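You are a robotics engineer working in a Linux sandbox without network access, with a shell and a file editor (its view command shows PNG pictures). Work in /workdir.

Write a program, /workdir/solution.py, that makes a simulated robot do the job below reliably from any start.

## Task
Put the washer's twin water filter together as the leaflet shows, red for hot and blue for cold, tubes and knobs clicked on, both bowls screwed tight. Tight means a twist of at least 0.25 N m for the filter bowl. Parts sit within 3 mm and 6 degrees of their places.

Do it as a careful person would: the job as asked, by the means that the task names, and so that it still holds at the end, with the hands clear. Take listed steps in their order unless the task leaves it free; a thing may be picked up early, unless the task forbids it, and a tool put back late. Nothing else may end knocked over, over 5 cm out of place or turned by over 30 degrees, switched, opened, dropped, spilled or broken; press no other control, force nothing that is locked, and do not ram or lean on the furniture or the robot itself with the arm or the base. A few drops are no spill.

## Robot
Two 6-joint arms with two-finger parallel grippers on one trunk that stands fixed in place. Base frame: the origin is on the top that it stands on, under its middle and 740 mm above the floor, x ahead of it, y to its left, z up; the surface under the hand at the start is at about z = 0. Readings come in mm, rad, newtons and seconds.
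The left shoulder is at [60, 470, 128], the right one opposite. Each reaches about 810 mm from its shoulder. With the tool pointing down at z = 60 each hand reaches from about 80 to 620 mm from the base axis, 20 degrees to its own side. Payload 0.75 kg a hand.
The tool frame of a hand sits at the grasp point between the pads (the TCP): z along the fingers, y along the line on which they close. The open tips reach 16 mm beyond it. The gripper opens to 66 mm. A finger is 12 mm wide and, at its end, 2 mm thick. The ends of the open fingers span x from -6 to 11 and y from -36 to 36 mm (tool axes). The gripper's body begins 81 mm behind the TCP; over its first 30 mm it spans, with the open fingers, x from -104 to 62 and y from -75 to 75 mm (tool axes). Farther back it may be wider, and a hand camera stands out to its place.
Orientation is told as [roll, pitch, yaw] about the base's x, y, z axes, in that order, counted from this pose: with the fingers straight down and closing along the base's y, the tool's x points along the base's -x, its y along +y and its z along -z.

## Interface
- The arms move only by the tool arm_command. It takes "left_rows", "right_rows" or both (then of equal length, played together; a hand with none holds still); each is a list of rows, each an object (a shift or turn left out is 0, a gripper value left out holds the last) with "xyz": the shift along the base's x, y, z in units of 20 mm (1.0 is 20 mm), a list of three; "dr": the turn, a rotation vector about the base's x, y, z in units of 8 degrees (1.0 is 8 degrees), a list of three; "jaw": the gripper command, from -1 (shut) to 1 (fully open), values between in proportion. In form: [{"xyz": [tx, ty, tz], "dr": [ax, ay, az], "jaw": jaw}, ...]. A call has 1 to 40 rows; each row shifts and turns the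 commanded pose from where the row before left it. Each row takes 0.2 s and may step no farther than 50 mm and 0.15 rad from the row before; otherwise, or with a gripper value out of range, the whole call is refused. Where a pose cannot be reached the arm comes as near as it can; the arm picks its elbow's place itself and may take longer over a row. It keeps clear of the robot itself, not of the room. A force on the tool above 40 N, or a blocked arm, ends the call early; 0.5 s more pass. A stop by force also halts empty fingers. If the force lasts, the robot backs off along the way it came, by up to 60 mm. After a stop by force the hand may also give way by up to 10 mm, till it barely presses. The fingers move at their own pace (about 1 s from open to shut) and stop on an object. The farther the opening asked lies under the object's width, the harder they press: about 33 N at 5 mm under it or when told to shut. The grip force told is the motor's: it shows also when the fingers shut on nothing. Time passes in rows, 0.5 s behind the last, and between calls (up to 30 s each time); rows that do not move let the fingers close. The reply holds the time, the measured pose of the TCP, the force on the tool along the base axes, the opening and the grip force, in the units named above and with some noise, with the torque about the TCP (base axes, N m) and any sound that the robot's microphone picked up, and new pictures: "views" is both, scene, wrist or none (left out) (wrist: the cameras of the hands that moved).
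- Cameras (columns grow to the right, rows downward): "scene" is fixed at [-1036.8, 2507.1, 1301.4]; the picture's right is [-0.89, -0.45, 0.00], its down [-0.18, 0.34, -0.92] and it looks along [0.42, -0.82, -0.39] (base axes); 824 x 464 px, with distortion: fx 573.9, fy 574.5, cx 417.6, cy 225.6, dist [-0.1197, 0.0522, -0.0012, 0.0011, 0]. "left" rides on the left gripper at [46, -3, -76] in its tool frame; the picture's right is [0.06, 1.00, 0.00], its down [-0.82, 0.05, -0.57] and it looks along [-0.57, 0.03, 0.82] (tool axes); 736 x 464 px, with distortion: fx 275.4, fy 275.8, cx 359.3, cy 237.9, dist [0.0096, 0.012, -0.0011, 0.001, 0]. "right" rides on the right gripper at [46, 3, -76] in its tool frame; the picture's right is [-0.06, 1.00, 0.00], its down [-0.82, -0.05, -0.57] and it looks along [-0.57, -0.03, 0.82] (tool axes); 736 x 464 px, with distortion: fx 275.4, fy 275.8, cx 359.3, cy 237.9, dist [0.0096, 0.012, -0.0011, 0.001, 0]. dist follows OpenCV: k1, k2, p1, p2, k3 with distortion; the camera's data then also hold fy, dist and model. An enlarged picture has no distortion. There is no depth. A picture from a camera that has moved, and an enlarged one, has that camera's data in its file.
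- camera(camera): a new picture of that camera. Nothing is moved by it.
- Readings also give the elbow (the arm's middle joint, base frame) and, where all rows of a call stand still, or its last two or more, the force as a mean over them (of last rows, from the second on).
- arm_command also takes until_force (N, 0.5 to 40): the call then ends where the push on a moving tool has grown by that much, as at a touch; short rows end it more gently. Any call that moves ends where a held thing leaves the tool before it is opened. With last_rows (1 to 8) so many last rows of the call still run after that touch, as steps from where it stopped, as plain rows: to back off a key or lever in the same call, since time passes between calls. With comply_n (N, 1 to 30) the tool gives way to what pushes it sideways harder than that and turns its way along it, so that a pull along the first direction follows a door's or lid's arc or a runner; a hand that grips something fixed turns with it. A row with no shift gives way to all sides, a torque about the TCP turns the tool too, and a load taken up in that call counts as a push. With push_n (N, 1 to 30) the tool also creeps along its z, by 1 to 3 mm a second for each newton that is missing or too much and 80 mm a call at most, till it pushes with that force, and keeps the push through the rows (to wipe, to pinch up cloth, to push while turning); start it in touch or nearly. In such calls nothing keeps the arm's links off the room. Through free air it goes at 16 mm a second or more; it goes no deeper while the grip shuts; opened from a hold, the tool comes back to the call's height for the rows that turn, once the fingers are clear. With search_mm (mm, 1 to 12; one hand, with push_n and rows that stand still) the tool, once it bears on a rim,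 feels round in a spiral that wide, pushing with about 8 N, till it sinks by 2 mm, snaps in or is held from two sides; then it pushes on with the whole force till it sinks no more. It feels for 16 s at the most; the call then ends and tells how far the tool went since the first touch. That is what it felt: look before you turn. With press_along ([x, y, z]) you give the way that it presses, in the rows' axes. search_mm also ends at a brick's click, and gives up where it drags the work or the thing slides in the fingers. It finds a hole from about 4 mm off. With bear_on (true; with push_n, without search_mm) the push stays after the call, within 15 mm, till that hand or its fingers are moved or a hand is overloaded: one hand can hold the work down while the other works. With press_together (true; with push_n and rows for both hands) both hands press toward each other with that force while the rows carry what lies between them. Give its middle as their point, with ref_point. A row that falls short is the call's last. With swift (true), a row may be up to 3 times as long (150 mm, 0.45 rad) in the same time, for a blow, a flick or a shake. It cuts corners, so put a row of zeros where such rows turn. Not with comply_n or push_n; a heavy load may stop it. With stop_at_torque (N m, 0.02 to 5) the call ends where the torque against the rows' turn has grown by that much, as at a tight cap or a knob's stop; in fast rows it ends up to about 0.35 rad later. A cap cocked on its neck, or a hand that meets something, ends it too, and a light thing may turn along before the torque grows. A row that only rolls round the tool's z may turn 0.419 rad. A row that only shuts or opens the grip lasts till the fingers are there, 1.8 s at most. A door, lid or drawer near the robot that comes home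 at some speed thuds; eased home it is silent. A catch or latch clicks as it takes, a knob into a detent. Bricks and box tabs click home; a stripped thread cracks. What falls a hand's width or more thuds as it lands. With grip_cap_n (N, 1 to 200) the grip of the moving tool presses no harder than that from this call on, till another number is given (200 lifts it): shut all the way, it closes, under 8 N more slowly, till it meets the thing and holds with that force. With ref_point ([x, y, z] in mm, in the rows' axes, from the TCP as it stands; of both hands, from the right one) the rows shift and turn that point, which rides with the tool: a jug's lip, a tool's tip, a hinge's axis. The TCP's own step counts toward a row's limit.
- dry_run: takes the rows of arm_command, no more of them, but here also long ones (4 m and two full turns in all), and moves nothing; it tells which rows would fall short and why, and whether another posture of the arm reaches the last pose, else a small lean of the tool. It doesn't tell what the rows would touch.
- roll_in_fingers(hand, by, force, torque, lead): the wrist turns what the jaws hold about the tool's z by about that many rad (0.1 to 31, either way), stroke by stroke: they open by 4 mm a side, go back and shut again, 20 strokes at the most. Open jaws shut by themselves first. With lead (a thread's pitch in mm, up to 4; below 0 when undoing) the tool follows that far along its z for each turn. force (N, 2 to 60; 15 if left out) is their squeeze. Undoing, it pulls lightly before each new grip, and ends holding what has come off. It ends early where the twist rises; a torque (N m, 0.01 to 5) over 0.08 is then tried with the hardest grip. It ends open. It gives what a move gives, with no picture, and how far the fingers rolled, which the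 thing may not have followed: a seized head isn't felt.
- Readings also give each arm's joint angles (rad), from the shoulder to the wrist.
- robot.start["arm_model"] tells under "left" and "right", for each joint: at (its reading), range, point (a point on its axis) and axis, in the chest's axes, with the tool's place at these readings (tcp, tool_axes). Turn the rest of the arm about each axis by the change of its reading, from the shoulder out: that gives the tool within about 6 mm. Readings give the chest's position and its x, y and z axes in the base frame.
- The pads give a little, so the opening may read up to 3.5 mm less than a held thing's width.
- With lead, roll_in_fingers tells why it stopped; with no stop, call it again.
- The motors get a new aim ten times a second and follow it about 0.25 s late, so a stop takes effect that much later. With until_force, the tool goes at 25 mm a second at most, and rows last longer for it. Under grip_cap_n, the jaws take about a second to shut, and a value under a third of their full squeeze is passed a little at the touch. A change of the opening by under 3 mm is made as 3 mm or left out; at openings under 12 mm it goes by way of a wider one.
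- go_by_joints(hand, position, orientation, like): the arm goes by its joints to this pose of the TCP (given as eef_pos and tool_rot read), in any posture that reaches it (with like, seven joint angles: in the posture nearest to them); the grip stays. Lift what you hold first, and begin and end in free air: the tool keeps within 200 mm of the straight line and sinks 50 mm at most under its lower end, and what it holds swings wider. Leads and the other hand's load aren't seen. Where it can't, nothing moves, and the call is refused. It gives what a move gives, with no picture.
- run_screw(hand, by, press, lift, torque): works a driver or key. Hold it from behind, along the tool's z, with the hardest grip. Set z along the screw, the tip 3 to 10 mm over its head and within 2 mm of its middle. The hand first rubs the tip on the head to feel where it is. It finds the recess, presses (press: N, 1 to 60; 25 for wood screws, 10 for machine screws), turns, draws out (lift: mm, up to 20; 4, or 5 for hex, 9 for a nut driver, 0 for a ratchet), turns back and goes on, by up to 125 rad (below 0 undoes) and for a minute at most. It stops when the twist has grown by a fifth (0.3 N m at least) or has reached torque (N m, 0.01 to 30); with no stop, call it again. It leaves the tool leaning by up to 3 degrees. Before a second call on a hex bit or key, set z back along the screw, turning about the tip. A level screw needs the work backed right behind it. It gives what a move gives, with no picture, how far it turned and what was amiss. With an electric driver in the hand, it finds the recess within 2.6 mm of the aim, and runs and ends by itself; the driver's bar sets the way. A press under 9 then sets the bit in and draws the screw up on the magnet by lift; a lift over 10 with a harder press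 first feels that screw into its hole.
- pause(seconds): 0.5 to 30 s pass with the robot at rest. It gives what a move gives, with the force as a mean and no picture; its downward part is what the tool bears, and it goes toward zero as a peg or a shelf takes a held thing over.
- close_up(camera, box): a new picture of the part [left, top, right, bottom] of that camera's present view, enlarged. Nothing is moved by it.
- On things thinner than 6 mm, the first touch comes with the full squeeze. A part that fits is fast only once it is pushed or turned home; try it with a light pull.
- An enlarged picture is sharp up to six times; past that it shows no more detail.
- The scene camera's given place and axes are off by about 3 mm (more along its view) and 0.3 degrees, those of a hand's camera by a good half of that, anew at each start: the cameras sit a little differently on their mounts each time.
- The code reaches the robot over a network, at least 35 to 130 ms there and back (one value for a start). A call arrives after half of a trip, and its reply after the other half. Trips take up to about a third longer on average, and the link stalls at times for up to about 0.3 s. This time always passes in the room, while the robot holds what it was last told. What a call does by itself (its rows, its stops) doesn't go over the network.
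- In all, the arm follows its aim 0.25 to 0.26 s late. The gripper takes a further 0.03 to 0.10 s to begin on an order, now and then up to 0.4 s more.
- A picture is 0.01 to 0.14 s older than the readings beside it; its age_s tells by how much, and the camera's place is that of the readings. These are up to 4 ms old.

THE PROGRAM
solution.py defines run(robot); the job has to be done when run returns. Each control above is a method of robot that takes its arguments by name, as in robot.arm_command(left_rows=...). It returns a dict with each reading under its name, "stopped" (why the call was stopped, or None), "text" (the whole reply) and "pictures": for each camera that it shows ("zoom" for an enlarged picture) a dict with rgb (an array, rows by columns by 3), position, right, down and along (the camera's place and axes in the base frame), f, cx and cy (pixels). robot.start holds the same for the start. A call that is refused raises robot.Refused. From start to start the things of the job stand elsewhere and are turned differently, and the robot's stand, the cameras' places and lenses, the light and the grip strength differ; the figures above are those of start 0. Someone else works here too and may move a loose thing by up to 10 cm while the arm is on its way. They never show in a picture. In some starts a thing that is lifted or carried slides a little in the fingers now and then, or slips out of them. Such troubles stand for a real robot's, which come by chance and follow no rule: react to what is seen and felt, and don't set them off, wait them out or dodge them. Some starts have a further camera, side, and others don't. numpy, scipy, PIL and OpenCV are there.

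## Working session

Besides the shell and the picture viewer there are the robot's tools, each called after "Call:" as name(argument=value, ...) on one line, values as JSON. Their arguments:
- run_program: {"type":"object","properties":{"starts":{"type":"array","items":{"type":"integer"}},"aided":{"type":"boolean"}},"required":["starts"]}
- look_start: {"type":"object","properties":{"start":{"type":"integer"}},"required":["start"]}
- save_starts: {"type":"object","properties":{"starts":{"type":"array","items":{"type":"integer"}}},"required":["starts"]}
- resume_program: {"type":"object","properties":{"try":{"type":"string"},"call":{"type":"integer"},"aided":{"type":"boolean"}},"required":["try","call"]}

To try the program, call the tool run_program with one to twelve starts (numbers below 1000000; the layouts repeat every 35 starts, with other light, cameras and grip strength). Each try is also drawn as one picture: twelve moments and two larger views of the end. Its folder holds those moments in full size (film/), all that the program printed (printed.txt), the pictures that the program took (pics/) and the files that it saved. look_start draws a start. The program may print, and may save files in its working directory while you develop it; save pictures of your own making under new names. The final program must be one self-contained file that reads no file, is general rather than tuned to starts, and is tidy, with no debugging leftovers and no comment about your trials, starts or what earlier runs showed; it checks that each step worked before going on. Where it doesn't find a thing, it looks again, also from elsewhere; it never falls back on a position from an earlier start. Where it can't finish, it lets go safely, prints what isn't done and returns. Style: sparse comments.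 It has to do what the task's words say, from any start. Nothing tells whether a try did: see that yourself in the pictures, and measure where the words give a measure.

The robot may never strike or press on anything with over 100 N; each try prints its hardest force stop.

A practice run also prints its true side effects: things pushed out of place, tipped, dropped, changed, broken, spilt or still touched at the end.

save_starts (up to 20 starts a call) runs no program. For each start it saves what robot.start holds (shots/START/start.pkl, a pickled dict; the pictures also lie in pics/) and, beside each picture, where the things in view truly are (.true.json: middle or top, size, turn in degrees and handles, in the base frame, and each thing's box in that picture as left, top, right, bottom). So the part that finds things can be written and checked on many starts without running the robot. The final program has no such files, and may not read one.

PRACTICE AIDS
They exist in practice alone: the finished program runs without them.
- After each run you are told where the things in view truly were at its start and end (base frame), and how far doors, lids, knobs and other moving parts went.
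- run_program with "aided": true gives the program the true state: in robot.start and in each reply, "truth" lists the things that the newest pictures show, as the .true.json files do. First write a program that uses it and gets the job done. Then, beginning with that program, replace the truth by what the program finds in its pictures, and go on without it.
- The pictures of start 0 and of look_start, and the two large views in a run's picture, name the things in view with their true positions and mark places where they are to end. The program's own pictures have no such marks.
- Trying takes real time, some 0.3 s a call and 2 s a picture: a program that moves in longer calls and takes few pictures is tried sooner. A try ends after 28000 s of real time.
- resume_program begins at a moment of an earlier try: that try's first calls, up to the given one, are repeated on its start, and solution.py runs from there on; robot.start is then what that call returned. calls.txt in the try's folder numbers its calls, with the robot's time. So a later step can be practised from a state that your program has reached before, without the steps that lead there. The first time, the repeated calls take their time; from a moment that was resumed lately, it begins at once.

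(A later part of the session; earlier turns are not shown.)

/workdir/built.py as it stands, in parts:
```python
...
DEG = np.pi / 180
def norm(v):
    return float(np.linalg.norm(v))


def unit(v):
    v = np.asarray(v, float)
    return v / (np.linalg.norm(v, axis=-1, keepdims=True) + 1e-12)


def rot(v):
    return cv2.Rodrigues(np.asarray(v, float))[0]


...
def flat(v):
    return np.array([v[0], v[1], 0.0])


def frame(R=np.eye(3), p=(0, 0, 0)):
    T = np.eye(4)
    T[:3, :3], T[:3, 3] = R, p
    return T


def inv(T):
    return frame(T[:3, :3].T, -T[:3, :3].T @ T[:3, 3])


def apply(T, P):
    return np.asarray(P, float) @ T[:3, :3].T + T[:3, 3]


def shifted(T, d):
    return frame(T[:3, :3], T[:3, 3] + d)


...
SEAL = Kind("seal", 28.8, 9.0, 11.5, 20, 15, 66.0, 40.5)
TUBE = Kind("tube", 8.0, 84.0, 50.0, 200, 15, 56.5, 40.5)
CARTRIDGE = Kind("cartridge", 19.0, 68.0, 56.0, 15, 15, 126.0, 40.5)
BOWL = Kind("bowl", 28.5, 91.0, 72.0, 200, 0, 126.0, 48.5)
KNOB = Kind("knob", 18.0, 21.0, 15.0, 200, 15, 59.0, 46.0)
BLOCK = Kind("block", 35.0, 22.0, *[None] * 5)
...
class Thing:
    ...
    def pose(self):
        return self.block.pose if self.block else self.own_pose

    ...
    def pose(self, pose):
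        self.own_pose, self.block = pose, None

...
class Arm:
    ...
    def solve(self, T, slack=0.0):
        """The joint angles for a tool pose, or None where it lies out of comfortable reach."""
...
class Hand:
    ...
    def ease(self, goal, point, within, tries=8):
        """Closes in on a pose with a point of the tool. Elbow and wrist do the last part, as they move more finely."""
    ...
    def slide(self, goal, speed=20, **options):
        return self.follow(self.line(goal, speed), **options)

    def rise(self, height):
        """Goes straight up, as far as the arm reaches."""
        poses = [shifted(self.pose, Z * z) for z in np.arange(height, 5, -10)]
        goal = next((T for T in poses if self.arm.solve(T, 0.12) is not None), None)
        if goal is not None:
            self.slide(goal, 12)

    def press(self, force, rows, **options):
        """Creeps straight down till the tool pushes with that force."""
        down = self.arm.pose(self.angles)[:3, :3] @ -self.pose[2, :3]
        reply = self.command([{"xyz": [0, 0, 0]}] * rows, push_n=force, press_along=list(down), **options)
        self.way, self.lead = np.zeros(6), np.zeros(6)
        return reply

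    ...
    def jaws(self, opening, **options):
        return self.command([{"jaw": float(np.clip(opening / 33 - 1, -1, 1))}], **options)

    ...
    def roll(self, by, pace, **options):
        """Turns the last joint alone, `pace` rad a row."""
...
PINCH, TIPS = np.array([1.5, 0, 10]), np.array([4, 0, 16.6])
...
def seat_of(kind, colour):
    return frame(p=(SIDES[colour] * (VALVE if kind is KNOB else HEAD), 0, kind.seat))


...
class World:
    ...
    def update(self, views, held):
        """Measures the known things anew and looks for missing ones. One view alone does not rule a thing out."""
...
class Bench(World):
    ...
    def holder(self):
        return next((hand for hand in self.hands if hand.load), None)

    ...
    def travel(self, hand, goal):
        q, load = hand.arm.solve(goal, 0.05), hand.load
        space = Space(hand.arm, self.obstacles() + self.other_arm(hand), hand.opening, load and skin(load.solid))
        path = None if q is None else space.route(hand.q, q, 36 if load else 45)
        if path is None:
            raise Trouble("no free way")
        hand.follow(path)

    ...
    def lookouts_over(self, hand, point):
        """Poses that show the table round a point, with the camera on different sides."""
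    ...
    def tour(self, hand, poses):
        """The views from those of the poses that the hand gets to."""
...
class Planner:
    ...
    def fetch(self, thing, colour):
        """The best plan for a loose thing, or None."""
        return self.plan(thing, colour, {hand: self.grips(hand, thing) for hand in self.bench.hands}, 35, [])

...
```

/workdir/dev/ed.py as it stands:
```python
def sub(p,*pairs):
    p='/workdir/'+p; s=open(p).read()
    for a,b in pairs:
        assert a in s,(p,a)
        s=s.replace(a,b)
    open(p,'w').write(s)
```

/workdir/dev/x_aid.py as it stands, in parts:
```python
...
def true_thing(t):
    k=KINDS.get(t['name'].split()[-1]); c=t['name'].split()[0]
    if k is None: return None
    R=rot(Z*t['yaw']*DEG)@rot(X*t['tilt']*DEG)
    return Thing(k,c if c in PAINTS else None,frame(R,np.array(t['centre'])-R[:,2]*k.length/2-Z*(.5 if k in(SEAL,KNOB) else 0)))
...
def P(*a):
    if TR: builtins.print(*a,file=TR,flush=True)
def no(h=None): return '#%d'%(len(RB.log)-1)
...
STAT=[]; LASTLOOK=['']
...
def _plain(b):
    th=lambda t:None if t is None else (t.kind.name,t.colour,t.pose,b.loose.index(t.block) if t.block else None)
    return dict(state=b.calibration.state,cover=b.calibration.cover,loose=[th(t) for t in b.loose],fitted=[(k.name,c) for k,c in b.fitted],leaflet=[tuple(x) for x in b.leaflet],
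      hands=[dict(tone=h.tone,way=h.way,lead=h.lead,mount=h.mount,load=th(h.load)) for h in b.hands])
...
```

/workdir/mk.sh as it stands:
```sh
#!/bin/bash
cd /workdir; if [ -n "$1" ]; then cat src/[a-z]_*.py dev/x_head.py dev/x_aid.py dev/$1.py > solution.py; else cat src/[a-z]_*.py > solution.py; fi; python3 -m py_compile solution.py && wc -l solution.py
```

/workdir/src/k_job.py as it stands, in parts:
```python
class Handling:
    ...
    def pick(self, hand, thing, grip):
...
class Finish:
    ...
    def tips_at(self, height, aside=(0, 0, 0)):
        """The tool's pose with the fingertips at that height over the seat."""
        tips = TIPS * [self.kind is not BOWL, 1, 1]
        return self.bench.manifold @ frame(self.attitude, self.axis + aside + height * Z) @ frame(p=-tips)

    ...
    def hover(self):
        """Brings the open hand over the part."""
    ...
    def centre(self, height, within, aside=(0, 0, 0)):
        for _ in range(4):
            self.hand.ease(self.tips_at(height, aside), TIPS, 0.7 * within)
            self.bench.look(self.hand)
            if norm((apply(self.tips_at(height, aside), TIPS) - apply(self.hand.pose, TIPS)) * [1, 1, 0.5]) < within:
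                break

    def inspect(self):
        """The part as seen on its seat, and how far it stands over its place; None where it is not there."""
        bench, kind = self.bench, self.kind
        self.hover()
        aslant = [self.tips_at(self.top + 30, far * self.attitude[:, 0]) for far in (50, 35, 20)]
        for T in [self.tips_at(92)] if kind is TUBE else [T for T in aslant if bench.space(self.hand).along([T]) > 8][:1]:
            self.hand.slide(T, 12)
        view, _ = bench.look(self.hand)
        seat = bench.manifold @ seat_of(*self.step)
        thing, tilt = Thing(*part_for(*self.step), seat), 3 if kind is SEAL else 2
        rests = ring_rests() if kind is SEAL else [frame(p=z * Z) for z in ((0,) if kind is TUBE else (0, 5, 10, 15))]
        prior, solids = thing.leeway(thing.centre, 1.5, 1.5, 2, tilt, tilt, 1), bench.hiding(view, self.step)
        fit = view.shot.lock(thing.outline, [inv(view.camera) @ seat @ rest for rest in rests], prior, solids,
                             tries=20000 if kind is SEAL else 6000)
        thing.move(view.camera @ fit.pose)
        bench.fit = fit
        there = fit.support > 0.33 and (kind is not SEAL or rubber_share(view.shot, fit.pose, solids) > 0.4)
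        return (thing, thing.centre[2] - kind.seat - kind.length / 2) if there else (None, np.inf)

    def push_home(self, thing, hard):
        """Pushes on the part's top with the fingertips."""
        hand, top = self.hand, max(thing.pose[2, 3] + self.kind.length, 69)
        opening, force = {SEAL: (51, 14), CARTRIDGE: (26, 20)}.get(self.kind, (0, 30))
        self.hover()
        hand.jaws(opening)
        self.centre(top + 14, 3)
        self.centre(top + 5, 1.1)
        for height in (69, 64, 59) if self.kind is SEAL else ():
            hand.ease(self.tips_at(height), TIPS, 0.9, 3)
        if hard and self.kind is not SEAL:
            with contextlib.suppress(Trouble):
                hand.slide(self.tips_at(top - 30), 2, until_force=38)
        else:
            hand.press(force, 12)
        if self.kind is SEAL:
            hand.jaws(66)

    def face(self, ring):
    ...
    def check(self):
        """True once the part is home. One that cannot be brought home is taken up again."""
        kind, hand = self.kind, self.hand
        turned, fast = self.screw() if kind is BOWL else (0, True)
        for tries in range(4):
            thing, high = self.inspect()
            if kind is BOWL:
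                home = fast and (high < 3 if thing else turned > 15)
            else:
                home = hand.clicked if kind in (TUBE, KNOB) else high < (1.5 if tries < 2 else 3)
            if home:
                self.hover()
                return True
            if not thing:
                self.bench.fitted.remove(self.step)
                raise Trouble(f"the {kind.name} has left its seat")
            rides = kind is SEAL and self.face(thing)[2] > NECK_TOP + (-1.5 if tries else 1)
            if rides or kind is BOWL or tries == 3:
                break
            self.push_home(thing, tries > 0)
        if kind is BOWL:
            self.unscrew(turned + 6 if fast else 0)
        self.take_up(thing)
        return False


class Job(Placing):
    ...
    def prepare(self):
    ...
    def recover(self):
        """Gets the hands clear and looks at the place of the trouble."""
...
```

```bash
cd /workdir; cat dev/vis.py dev/t16.py dev/fake.py dev/lg.py
```

```text
import sys,glob,json,pickle,os
sys.path.insert(0,'/workdir/dev')
from mont import mont
_src=''.join(open(f).read() for f in sorted(glob.glob('/workdir/src/[a-z]_*.py')))
exec(compile(_src,'/workdir/built.py','exec'),globals()); open('/workdir/built.py','w').write(_src)
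np.set_printoptions(precision=2,suppress=True,linewidth=220)
def load(f):
    f=f.replace('.png','').replace('.json','')
    p=json.load(open(f+'.json')); p={k:(np.array(v) if isinstance(v,list) else v) for k,v in p.items()}
    p['rgb']=cv2.imread(f+'.png')[...,::-1].copy(); p['name']=f; return p
def campose(p): return frame(squared(np.c_[p['right'],p['down'],p['along']]),p['position'])
def toolpose(r,h):
    a=r[h+'_tool_rot']; return frame(rot(Z*a[2])@rot(Y*a[1])@rot(X*a[0])@DOWN,r[h+'_eef_pos'])
def overlay(shot,items,sc=1,mask=True,tone=140):
    im=np.clip(shot.image*np.array([1,.92,.72])*tone,0,255).astype(np.uint8)[...,::-1]
    im=cv2.resize(im,None,fx=sc,fy=sc,interpolation=cv2.INTER_CUBIC)
    if mask:
        cs,_=cv2.findContours(cv2.resize(shot.free,None,fx=sc,fy=sc,interpolation=cv2.INTER_NEAREST),cv2.RETR_LIST,cv2.CHAIN_APPROX_SIMPLE); cv2.drawContours(im,cs,-1,(255,0,255),1)
    for it in items:
        f,pose=it[:2]; e=shot.edges(f,pose,2,it[2] if len(it)>2 else (),it[3] if len(it)>3 else .02)
        if e is None: continue
        u=shot.project(apply(pose,e[0])); miss=np.abs(((u-e[2])*e[1]).sum(1))
        for p,s,m in zip(u,e[3],miss): cv2.circle(im,tuple(np.round(((p+.5)*sc-.5)*16).astype(int).tolist()),14,(0,255,0) if s>.5 and m<1.2 else (0,0,255),-1,cv2.LINE_AA,4)
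    return im
def runshots(d):
    """(hand, reply, picture) for every hand picture of a logged run"""
    L=pickle.load(open(d+'/log.pkl','rb')); files={h:sorted(glob.glob(f'{d}/pics/*_{h}.png')) for h in('left','right')}; k={'left':0,'right':0}; last=None
    for n,a,r in L:
        if 'left_eef_pos' in r: last=r
        for h in r['pictures']:
            if h in k: yield h,last,files[h][k[h]]; k[h]+=1
KINDS={k.name:k for k in(SEAL,TUBE,CARTRIDGE,BOWL,KNOB,BLOCK)}
def recs(d):
    d=d if d.startswith('/') else glob.glob('/workdir/runs/'+d)[0]; R=pickle.load(open(d+'/rec.pkl','rb')); files={h:sorted(glob.glob(f'{d}/pics/*_{h}.png')) for h in('left','right')}
    for r in R: r['file']=files[r['hand']][r['k']]; r['run']=os.path.basename(d)
    return R
def reshot(r):
    s=Shot(load(r['file']),*r['args'][1:]); s.image/=np.float32(r['args'][0]); return s
def outl(f): return Thing(KINDS[f['what'][0]],f['what'][1],frame()).outline if isinstance(f['what'],tuple) else globals().get(f['what'])
def drawrec(r,sc=1,box=None):
    im=overlay(reshot(r),[(outl(f),f['pose'],[Solid(*x) for x in f['solids']]) for f in r['fits'] if outl(f)],sc,False)
    return im if box is None else im[int(box[1]*sc):int(box[3]*sc),int(box[0]*sc):int(box[2]*sc)]
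_a=open('/workdir/dev/x_aid.py').read() if 'def true_thing' in open('/workdir/dev/x_aid.py').read() else ''
exec(_a[_a.index('def true_thing'):_a.index('def aided_setup')])
def truths(R,s=None):
    T={}
    for r in R:
        for t in r['truth'] or []: T[t['name'],tuple(t['centre'])]=t
    if s is not None:
        for t in all_truth(s): T[t['name'],tuple(t['centre'])]=t
    U=[]
    for t in T.values():
        if not any(u['name']==t['name'] and norm(np.subtract(u['centre'],t['centre']))<3 for u in U): U.append(t)
    return U
SURVEYS=(38,45,48,53,55,57,59,62,64,68)
from vis import *
import time
def world_of(s):
    R=[r for r in recs(s if isinstance(s,str) else '022_start%d'%s) if 'final' in r]
    L=pickle.load(open(os.path.dirname(R[0]['file'])+'/../log.pkl','rb')); st=L[0][2]
    arms={n:Arm(st['arm_model'][n],np.array(st['chest position'])) for n in('left','right')}
    views=[]
    for r in R:
        o='left' if r['hand']=='right' else 'right'; q=np.array(L[r['call']][2][o+'_joint angles'])[[0,1,3,4,5,6]]*arms[o].signs
        views.append(View(reshot(r),r['final'],TRUNK+arm_base(arms['left'])+arm_base(arms['right'])+arm_links(arms[o],q)))
    w=World(); w.calibration.place_manifold(R[0]['M']); w.found_manifold=True
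    return w,views,R
if __name__=='__main__':
  for s in map(int,sys.argv[2:]):
    w,views,R=world_of(s); T=truths(R,s); t0=time.time()
    w.leaflet=search_leaflet(views); t1=time.time(); LOG.clear()
    lf=[t for t in T if t['name']=='leaflet']
    if lf: d=offset(inv(frame(rot(Z*lf[0]['yaw']*DEG),flat(lf[0]['centre']))@frame(p=(0,-96.5,0)))@w.leaflet[0].pose@frame(p=(0,-145,-153))@inv(LEAFLET_FACE)); print(s,'leaflet',d[:2],round(d[5]/DEG,1),end=' ')
    w.update(views,[]); print('time %.1f %.1f'%(t1-t0,time.time()-t1),len(LOG))
    if sys.argv[1]=='v':
        for l in LOG: print('  %s %.0f %s %d %.2f %.2f'%l[:6],l[6].round())
    TT=[x for x in map(true_thing,T) if x]; o=[]
    for th in w.loose:
        m=[x for x in TT if x.kind is th.kind and x.colour==th.colour and norm(x.centre-th.centre)<25]
        if m: TT.remove(m[0]); o.append('%s %.2f %.0f/%.0f'%(th.kind.name[:2],th.merit,norm(m[0].centre-th.centre),angle(m[0].axis,th.axis)/DEG))
        else: o.append('FALSE %s %s'%(th,th.centre.round()))
    print('   ',*o,'MISSED' if TT else '',*['%s %s'%(x,x.centre.round()) for x in TT],[(l[2],round(l[4],2)) for l in LOG if l[0] in('extra','intube')])
from vis import *
import vis,time
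class R0:
    def __init__(s,n): s.start=pickle.load(open(f'/workdir/shots/{n}/start.pkl','rb'))
def bench(n):
    b=Bench(R0(n)); tr=truths([],n); t=[t for t in tr if 'manifold' in t['name']][0]
    b.loose=[x for x in map(true_thing,tr) if x]; b.calibration.place_manifold(frame(rot(Z*t['yaw']*DEG),flat(t['centre']))); b.found_manifold=True
    for t in tr:
        if t['name']=='leaflet': b.leaflet=[Box(frame(rot(Z*t['yaw']*DEG),flat(t['centre']))@frame(p=(0,-96.5,0))@LEAFLET_FACE@frame(p=(0,145,153)),np.array([216,150,158]))]
    return b
if __name__=='__main__':
  for n in map(int,sys.argv[1:]):
    b=bench(n); P=Planner(b); t0=time.time(); o=[]
    for k,c in STEPS:
            s=k.name[0]+':'
            for it in range(4):
                ts=[t for t in b.loose if t.kind is k and t.colour in(None,c)]
                if not ts: s+='?'; break
                seat=(b.manifold@seat_of(k,c))[:3,3]; oth=(b.manifold@seat_of(k,'blue'))[:3,3]
                th=min(ts,key=lambda t:norm(t.centre-seat)-norm(t.centre-oth)); p=P.fetch(th,c)
                if p is None: s+='NONE'; break
                q=p.final and p.hand.arm.solve(shifted(b.manifold,Z*(k.entry+10-k.seat))@p.place@p.grip); s+='' if q is False or q[2]>.9 else '[%.2f]'%q[2]; s+='%s%d%s(%d)'%(p.hand.name[0].upper(),round(angle(p.grip[:3,2],-Z)/DEG),'' if p.final else '>' if p.place[2,2]>.9 else '_',p.cost)
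                if p.final: b.loose.remove(th); break
                th.pose=p.place
            b.fitted.append((k,c)); o.append(s)
    print(n,' '.join(o),'%.0fs'%(time.time()-t0),flush=True)
from vis import *
d=glob.glob('/workdir/runs/'+sys.argv[1])[0]; L=pickle.load(open(d+'/log.pkl','rb')); h=sys.argv[2]; name=sys.argv[5] if len(sys.argv)>5 else None
for i in range(int(sys.argv[3]),min(int(sys.argv[4])+1,len(L))):
    n,a,r=L[i]; rows=a.get(h+'_rows') or []
    if h+'_eef_pos' not in r: continue
    sh=np.sum([x.get('xyz',[0,0,0]) for x in rows],0)*20 if rows else ''
    print(i,len(rows),sh if len(rows)==0 else sh.round(1),{k:v for k,v in a.items() if 'rows' not in k and k!='press_along'} or '',[round(x['jaw'],2) for x in rows if 'jaw' in x] or '','p',r[h+'_eef_pos'],'q',np.array(r[h+'_joint angles'])[[0,1,3,4,5,6]],'F',r[h+'_force'],'w',r[h+'_grip_width'],(r['stopped'] or '')[:60],[(list(map(int,t['centre'])),t['tilt']) for t in r.get('truth') or [] if name in t['name']] if name and r['pictures'] else '')
```

```bash
cd /workdir; python3 dev/lg.py 024_start93 left 44 56 seal | cut -c1-230; echo; python3 dev/lg.py 030_start105 left 44 54 seal| cut -c1-230; echo;  python3 dev/lg.py 033_start144 left 45 53 seal | cut -c1-230;  python3 dev/lg.py 033_start144 right 45 53 seal | cut -c1-230; echo; python3 dev/lg.py 032_start105 left 434 446 bowl | cut -c1-230; sed -n 155,180p runs/032_start105/trace.txt | cut -c1-170
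```

```text
44 3 [  0.4   0.2 -19.9]   p [119.0, 201.7, 30.1] q [ 1.36 -0.02  2.32 -0.    0.86 -0.05] F [-0.7, -0.8, 2.6] w 25.9  
45 3 [ -0.6   0.5 -10.7]   p [118.7, 202.7, 19.6] q [ 1.36  0.    2.33 -0.    0.82 -0.05] F [0.1, -0.6, 1.8] w 25.9  
46 1 [0 0 0] {'grip_cap_n': 20} [-1.0] p [118.7, 203.8, 17.5] q [ 1.36  0.01  2.33 -0.    0.82 -0.05] F [0.4, -0.5, 1.6] w 3.7  
47 4 [ 3.1 -5.9 55.2]   p [120.7, 200.5, 66.0] q [ 1.35 -0.1   2.26 -0.01  0.99 -0.05] F [0.1, -1.8, -3.7] w 3.7  
48 1 [0 0 0] {'views': 'wrist'}  p [120.8, 200.4, 66.2] q [ 1.35 -0.1   2.26 -0.01  0.99 -0.05] F [0.1, -1.0, -3.4] w 3.7  [([145, 208, 54], 1), ([234, -324, 5], 0)]
49 11 [ 219.4 -158.5   93.5]   p [341.6, 39.9, 160.2] q [0.95 0.55 1.   0.11 1.56 0.23] F [3.7, -5.2, 2.3] w 0.0 stopped in row 11 (left hand): the held thing left the tool; 
50 4 [0 0 0]   p [341.5, 40.0, 160.0] q [0.95 0.55 1.   0.11 1.56 0.23] F [2.4, -4.8, 2.0] w 0.0  
51 4 [ 1.1 -1.2 32.4]   p [341.5, 39.2, 196.4] q [0.95 0.57 0.84 0.11 1.7  0.24] F [-4.6, 6.1, -2.8] w 0.0  
52 1 [0 0 0] {'grip_cap_n': 200} [1.0] p [342.1, 39.1, 194.1] q [0.95 0.57 0.85 0.11 1.7  0.24] F [0.4, -0.5, -0.1] w 65.9  
53 0    p [342.1, 39.1, 194.2] q [0.95 0.57 0.85 0.11 1.7  0.24] F [-0.3, -0.8, -0.7] w 65.9  
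54 0  {'grip_cap_n': 200}  p [342.1, 39.2, 194.3] q [0.95 0.57 0.85 0.11 1.7  0.24] F [0.8, -0.8, -1.6] w 65.9  
55 0  {'grip_cap_n': 200}  p [342.1, 39.2, 194.3] q [0.95 0.57 0.85 0.11 1.7  0.24] F [0.1, -0.3, -0.7] w 65.9  
56 12 [-19.7  84.4  58.8]   p [323.2, 120.2, 250.7] q [ 0.91  0.11  1.38  0.04  1.42 -1.33] F [3.4, -4.7, 2.0] w 65.9  

44 5 [  2.3   0.2 -38.3]   p [215.7, 466.9, 36.2] q [ 0.09 -0.43  2.69 -0.07  0.91 -1.42] F [0.9, 0.0, 3.8] w 26.0  
45 3 [  1.   -1.1 -12.9]   p [217.6, 465.9, 23.0] q [ 0.09 -0.38  2.71 -0.07  0.83 -1.41] F [0.9, 0.0, 2.7] w 26.0  
46 1 [0 0 0] {'grip_cap_n': 20} [-1.0] p [217.8, 465.9, 22.8] q [ 0.1  -0.38  2.71 -0.08  0.83 -1.41] F [3.0, -0.4, 2.7] w 4.5  
47 4 [ 6.  -1.1 52.6]   p [217.3, 465.1, 69.7] q [ 0.1  -0.54  2.62 -0.06  1.07 -1.42] F [1.1, 0.4, -3.3] w 4.7  
48 1 [0 0 0] {'views': 'wrist'}  p [217.3, 465.1, 69.9] q [ 0.1  -0.54  2.62 -0.06  1.07 -1.42] F [0.7, -0.7, -3.5] w 4.7  [([193, 465, 44], 16), ([401, -18, 5], 0)]
49 21 [  73.9 -371.9  102.3]   p [272.0, 459.8, 133.4] q [ 0.1  -0.42  2.31 -0.06  1.28 -1.42] F [0.7, -0.3, 0.8] w 0.0 stopped in row 5 (left hand): the held thing left the tool;  
50 4 [0 0 0]   p [272.0, 459.8, 133.3] q [ 0.1  -0.42  2.31 -0.06  1.28 -1.42] F [0.8, -0.6, 0.2] w 0.0  
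51 6 [ 0.1 -0.6 70.3]   p [271.5, 460.0, 199.0] q [ 0.1  -0.47  2.12 -0.06  1.51 -1.43] F [0.6, -0.5, -3.3] w 0.0  
52 1 [0 0 0] {'grip_cap_n': 200} [1.0] p [271.5, 459.9, 199.7] q [ 0.1  -0.47  2.12 -0.06  1.51 -1.43] F [0.3, 0.4, -1.9] w 66.0  
53 0    p [271.7, 459.9, 200.0] q [ 0.1  -0.47  2.12 -0.06  1.51 -1.43] F [0.2, 0.3, -2.4] w 66.0  
54 0  {'grip_cap_n': 200}  p [271.8, 459.9, 200.2] q [ 0.1  -0.47  2.12 -0.06  1.51 -1.43] F [0.3, 0.6, -1.9] w 66.0  

45 3 [  0.   -0.4 -10.1]   p [425.8, 147.0, 22.2] q [ 0.74  0.61  1.37 -0.04  1.21  0.02] F [-0.4, -0.2, 1.4] w 26.1  
46 1 [-0.9 -0.8 -1.1]   p [424.8, 146.4, 19.9] q [ 0.74  0.61  1.37 -0.04  1.21  0.03] F [-0.9, 0.1, 1.8] w 26.1  
47 1 [ 2.7 -2.4  5.9]   p [424.7, 145.4, 21.8] q [ 0.74  0.61  1.36 -0.04  1.22  0.02] F [-5.1, 5.3, -0.5] w 26.1  
48 1 [0 0 0] {'grip_cap_n': 20} [-1.0] p [425.6, 145.1, 22.8] q [ 0.74  0.61  1.35 -0.03  1.22  0.02] F [-3.5, 2.9, 1.4] w 4.1  
49 4 [ 2.8 -0.  57.2]   p [427.5, 145.0, 66.5] q [ 0.74  0.57  1.28 -0.04  1.33  0.03] F [0.9, -1.6, -4.0] w 4.9  
50 1 [0 0 0] {'views': 'wrist'}  p [428.2, 145.7, 67.8] q [ 0.74  0.57  1.28 -0.04  1.34  0.03] F [2.0, -2.1, 0.7] w 0.0 stopped in row 1 (left hand): the held thing left the tool;  [([425, 151, 5], 0), ([193, -219, 5], 0)]
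51 4 [0 0 0]   p [428.2, 145.8, 67.8] q [ 0.74  0.57  1.28 -0.04  1.34  0.03] F [2.0, -2.5, 0.9] w 0.0  
52 6 [ 0.   0.8 69.4]   p [428.9, 145.6, 125.3] q [ 0.74  0.54  1.13 -0.04  1.54  0.03] F [0.9, -1.9, -3.4] w 0.0  
53 1 [0 0 0] {'grip_cap_n': 200} [1.0] p [429.0, 145.6, 129.0] q [ 0.74  0.54  1.12 -0.04  1.54  0.04] F [1.0, -0.2, -2.4] w 65.5  
45 0    p [292.6, -463.8, 299.8] q [ 0.04 -0.38  1.72 -0.01  1.82  0.05] F [1.2, -0.1, 1.0] w 66.1  
46 0    p [292.5, -463.7, 299.6] q [ 0.04 -0.38  1.72 -0.01  1.82  0.05] F [1.4, 0.5, 0.2] w 66.1  
47 0    p [292.5, -463.7, 299.6] q [ 0.04 -0.38  1.72 -0.01  1.82  0.05] F [1.3, -1.8, 1.6] w 66.1  
48 0  {'grip_cap_n': 20}  p [292.4, -463.6, 299.7] q [ 0.04 -0.38  1.72 -0.01  1.82  0.05] F [0.6, 0.1, 1.0] w 66.1  
49 0    p [292.3, -463.6, 299.7] q [ 0.04 -0.38  1.72 -0.01  1.82  0.05] F [1.2, -0.6, 0.9] w 66.1  
50 0  {'views': 'wrist'}  p [292.3, -463.6, 299.7] q [ 0.04 -0.38  1.72 -0.01  1.82  0.05] F [2.4, -0.6, 1.7] w 66.1 stopped in row 1 (left hand): the held thing left the tool;  [([425, 151, 5], 0), ([193, -219, 5], 0)]
51 0    p [292.3, -463.6, 299.6] q [ 0.04 -0.38  1.72 -0.01  1.82  0.05] F [2.0, -0.1, 1.4] w 66.1  
52 0    p [292.3, -463.6, 299.5] q [ 0.04 -0.38  1.72 -0.01  1.82  0.05] F [0.7, 1.0, 1.3] w 66.1  
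53 0  {'grip_cap_n': 200}  p [292.2, -463.6, 299.5] q [ 0.04 -0.38  1.72 -0.01  1.82  0.05] F [0.9, 0.3, 0.8] w 66.1  

434 4 [ -4.   -0.2 -56. ]   p [413.0, 280.9, 112.0] q [ 0.51  0.21  1.68 -0.03  1.27 -0.04] F [1.1, -1.6, 2.1] w 66.0  
435 1 [0 0 0] {'views': 'wrist'}  p [412.9, 280.9, 111.8] q [ 0.51  0.21  1.69 -0.03  1.27 -0.04] F [0.6, -0.6, 2.8] w 66.0  [([274, 84, 48], 7), ([272, -31, 45], 0), ([413, 279, 46], 0), ([435, -103, 28], 90)]
436 3 [  0.   -0.  -20.7]   p [412.5, 281.1, 90.4] q [ 0.51  0.23  1.73 -0.04  1.2  -0.02] F [0.5, -0.5, 2.5] w 66.0  
437 3 [  0.5   0.7 -10. ]   p [412.6, 280.7, 81.3] q [ 0.51  0.25  1.75 -0.03  1.17 -0.02] F [0.9, -0.3, 1.7] w 66.0  
438 1 [0 0 0] {'grip_cap_n': 200} [-1.0] p [412.3, 280.8, 80.5] q [ 0.5   0.25  1.75 -0.03  1.17 -0.04] F [2.8, -1.2, 8.9] w 55.8  
439 4 [ 3.7 -1.8 57.9]   p [413.3, 280.0, 123.5] q [ 0.51  0.2   1.66 -0.03  1.3  -0.03] F [0.2, 0.3, -3.8] w 55.8  
440 1 [0 0 0] {'views': 'wrist'}  p [413.4, 279.9, 124.0] q [ 0.51  0.2   1.66 -0.03  1.3  -0.03] F [0.8, 0.0, -3.7] w 55.8  [([274, 84, 48], 7), ([272, -31, 45], 0), ([414, 277, 89], 0), ([435, -103, 28], 90)]
441 11 [-138.9 -196.3  102.2]   p [398.2, 231.1, 228.1] q [ 0.63  0.21  1.3  -0.03  1.67 -0.02] F [1.9, -0.8, 0.8] w 0.0 stopped in row 6 (left hand): the held thing left the tool;  
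442 4 [0 0 0]   p [398.2, 231.1, 228.0] q [ 0.63  0.21  1.3  -0.03  1.67 -0.02] F [1.9, -1.5, 0.7] w 0.0  
443 1 [0 0 0] {'grip_cap_n': 200} [1.0] p [399.0, 230.5, 227.6] q [ 0.63  0.21  1.3  -0.03  1.66 -0.02] F [3.4, -1.9, 2.7] w 66.0  
444 0    p [398.9, 230.5, 227.5] q [ 0.63  0.21  1.3  -0.03  1.66 -0.02] F [2.8, -2.0, 1.9] w 66.0  
445 0  {'grip_cap_n': 200}  p [398.9, 230.5, 227.4] q [ 0.63  0.21  1.3  -0.03  1.66 -0.02] F [2.3, -2.1, 1.8] w 66.0  
446 0  {'grip_cap_n': 200}  p [398.9, 230.5, 227.4] q [ 0.63  0.21  1.3  -0.03  1.66 -0.02] F [2.7, -1.8, 1.5] w 66.0  
 sight #430 bowl 0.74/176 [418.66 278.37  48.48] T[413 279  46]/0
== bowl red #431 t667
PICK #431 bowl left [419. 278.  48.] tilt 1 grip 0
 update #433 1 cbo:0.77 missing []
 sight #433 bowl 0.77/184 [417.62 279.99  47.62] T[413 279  46]/0
 sight #435 bowl 0.81/185 [417.   279.23  47.23] T[413 279  46]/0
 load #440 0.90/156 [-1.15  0.1  36.27] [ 0.02 -0.   -1.  ] w 55.8
  SOUND #441 ['heard: thud']
!! follow #441 stopped in row 6 (left hand): the held thing left the tool; the commanded pose is now the measured one
RECOVER #441
 update #452 3 cbl:0.92 cbl:0.93 ckn:1.00 cbo:0.88 missing []
== bowl red #452 t701
PICK #452 bowl left [393. 215.  28.] tilt 91 grip 60
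 update #454 1 cbo:0.95 missing []
 sight #454 bowl 0.95/182 [394.03 218.06  28.18] T[389 217  28]/90
 sight #456 bowl 0.96/184 [394.48 217.83  29.12] T[389 217  28]/90
 load #461 0.81/163 [-15.16  -0.02  18.51] [ 0.87 -0.   -0.49] w 55.8
SET #461 [400. 280.   0.] 1.0
 load #463 0.84/162 [-15.27  -0.06  18.72] [ 0.87 -0.   -0.49] w 55.8
  press 3 z71.6 #465 t727 F [0.7, 1.1, 6.5] Tz -0.06 w 55.8 27.7 ['head pan, tilt: [0.031, 0.99]']
 sight #469 bowl 0.67/186 [397.05 281.51  45.45] T[392 281  46]/0
== bowl red #470 t733
PICK #470 bowl left [397. 282.  45.] tilt 1 grip 0
 update #472 1 cbo:0.73 missing []
 sight #472 bowl 0.78/186 [397.04 281.76  47.74] T[392 281  46]/0
 sight #474 bowl 0.82/184 [397.55 281.78  47.42] T[392 281  46]/0
```

```bash
cd /workdir; cp -r src backup/src_034; python3 - <<'E'
import sys; sys.path.insert(0,'dev')
from ed import sub
sub('src/k_job.py',
('''        opening, force = {SEAL: (51, 14), CARTRIDGE: (26, 20)}.get(self.kind, (0, 30))
        self.hover()
        hand.jaws(opening)
        self.centre(top + 14, 3)
        self.centre(top + 5, 1.1)
        for height in (69, 64, 59) if self.kind is SEAL else ():
            hand.ease(self.tips_at(height), TIPS, 0.9, 3)
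        if hard and self.kind is not SEAL:
            with contextlib.suppress(Trouble):
                hand.slide(self.tips_at(top - 30), 2, until_force=38)
        else:
            hand.press(force, 12)
        if self.kind is SEAL:
            hand.jaws(66)
''','''        self.hover()
        hand.jaws({SEAL: 52, CARTRIDGE: 26}.get(self.kind, 0))
        self.centre(top + 14, 3)
        self.centre(top + 5, 1.1)
        if self.kind is SEAL:
            self.rub_down(22 if hard else 12)
        elif hard:
            with contextlib.suppress(Trouble):
                hand.slide(self.tips_at(top - 30), 2, until_force=38)
        else:
            hand.press(20 if self.kind is CARTRIDGE else 30, 12)

    def rub_down(self, force):
        """Works a ring down its neck. Fingertips that slide round on it free it from the thread."""
        hand = self.hand
        for height in (69, 64, 59):
            hand.ease(self.tips_at(height), TIPS, 0.9, 3)
        hand.press(force, 12)
        for twist in (0.3, -0.6, 0.6, -0.6, 0.3):
            if apply(hand.pose, TIPS)[2] > SEAL.seat + SEAL.length + 2:
                hand.roll(twist, 0.06, push_n=6)
        hand.jaws(66)
'''),
('''            if rides or kind is BOWL or tries == 3:
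                break
            self.push_home(thing, tries > 0)
        if kind is BOWL:
''','''            if rides or kind is BOWL or (tries == 3 and kind is not SEAL):
                break
            self.push_home(thing, tries > 0)
        else:
            return False
        if kind is BOWL:
'''))
E
cat > dev/e17.py <<'E'
CASES=[]
def go(job):
    b=job.bench; job.prepare(); rng=np.random.default_rng(int(__import__('os').getcwd().split('start')[-1]))
    for thing in sorted([t for t in b.loose if t.kind is not BLOCK],key=lambda t:[SEAL,TUBE,CARTRIDGE,BOWL,KNOB].index(t.kind)):
      for rep in range(3 if thing.kind in(SEAL,TUBE) else 1):
        try:
            col=thing.colour or ('red','blue')[rng.integers(2)]
            plan=job.planner.fetch(thing,col) if thing in b.loose else None
            if not plan: P('noplan',thing); break
            job.pick(plan.hand,thing,plan.grip); h=plan.hand
            seat=apply(b.manifold,seat_of(thing.kind,col)[:3,3]); c=apply(h.pose,thing.centre); d=flat(seat-c)
            d=d-unit(d)*min(rng.uniform(15,150),norm(d)); T=shifted(h.pose,d+Z*(rng.uniform(100,150)+thing.kind.length/2-c[2]))
            turns=[frame(rot(Z*a*DEG)@T[:3,:3],T[:3,3]) for a in(0,20,-20,40,-40,60,-60)]
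            T=next((U for U in turns if h.arm.solve(U) is not None),None)
            if T is not None: b.travel(h,T)
            job.focus=apply(h.pose,thing.centre); h.load=None; h.jaws(66,grip_cap_n=200); h.rise(min(70,200-h.pose[2,3]))
            hand=min(b.hands,key=lambda x:norm(job.focus-x.arm.shoulder)); before=_plain(b)
            views=[v for _,v in b.tour(hand,b.lookouts_over(hand,job.focus))]
            old=list(b.loose); b.update(views,[]); new=[t for t in b.loose if t not in old and t.kind is thing.kind]
            CASES.append(dict(kind=thing.kind.name,colour=thing.colour,focus=job.focus,state=before,calls=[v.shot.rec['call'] for v in views],robot=[[(type(x).__name__,tuple(x)) for x in v.robot] for v in views],cameras=[v.camera for v in views],M=b.manifold,emptied=[old.index(t) for t in b.emptied if t in old]))
            pickle.dump(CASES,open('cases.pkl','wb'))
            ts=[t for v in views for t in v.shot.rec['truth'] or [] if t['name'].endswith(thing.kind.name) and (thing.colour or '') in t['name'] and all(norm(o.centre-t['centre'])>15 for o in old if o.kind is thing.kind)]
            t=ts[0] if ts else None; CASES[-1]['true']=t
            ok=bool(new and t and norm(new[0].centre-t['centre'])<15)
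            P('DROP',no(),thing,job.focus.round(),t and (t['centre'],t['tilt'],apply(inv(b.manifold),t['centre']).round()),[x.centre.round() for x in new]); STAT.append(thing.kind.name[:2]+('+' if ok else 'X' if new else '-')+('%d/%d'%(t['centre'][2],t['tilt']) if t else '?'))
            if not ok:
                b.loose=[x for x in b.loose if x not in new]
                if t and len([x for x in b.loose if (x.kind,x.colour)==(thing.kind,thing.colour)])<(1 if thing.colour else 2): b.loose.append(true_thing(t))
                break
            thing=new[0]
        except Trouble as e:
            with contextlib.suppress(Trouble):
                if b.holder: b.holder.jaws(66,grip_cap_n=200); b.holder.load=None
                job.recover()
            break
    pickle.dump(CASES,open('cases.pkl','wb'))
E
./mk.sh e17
```

```text
2066 solution.py
```

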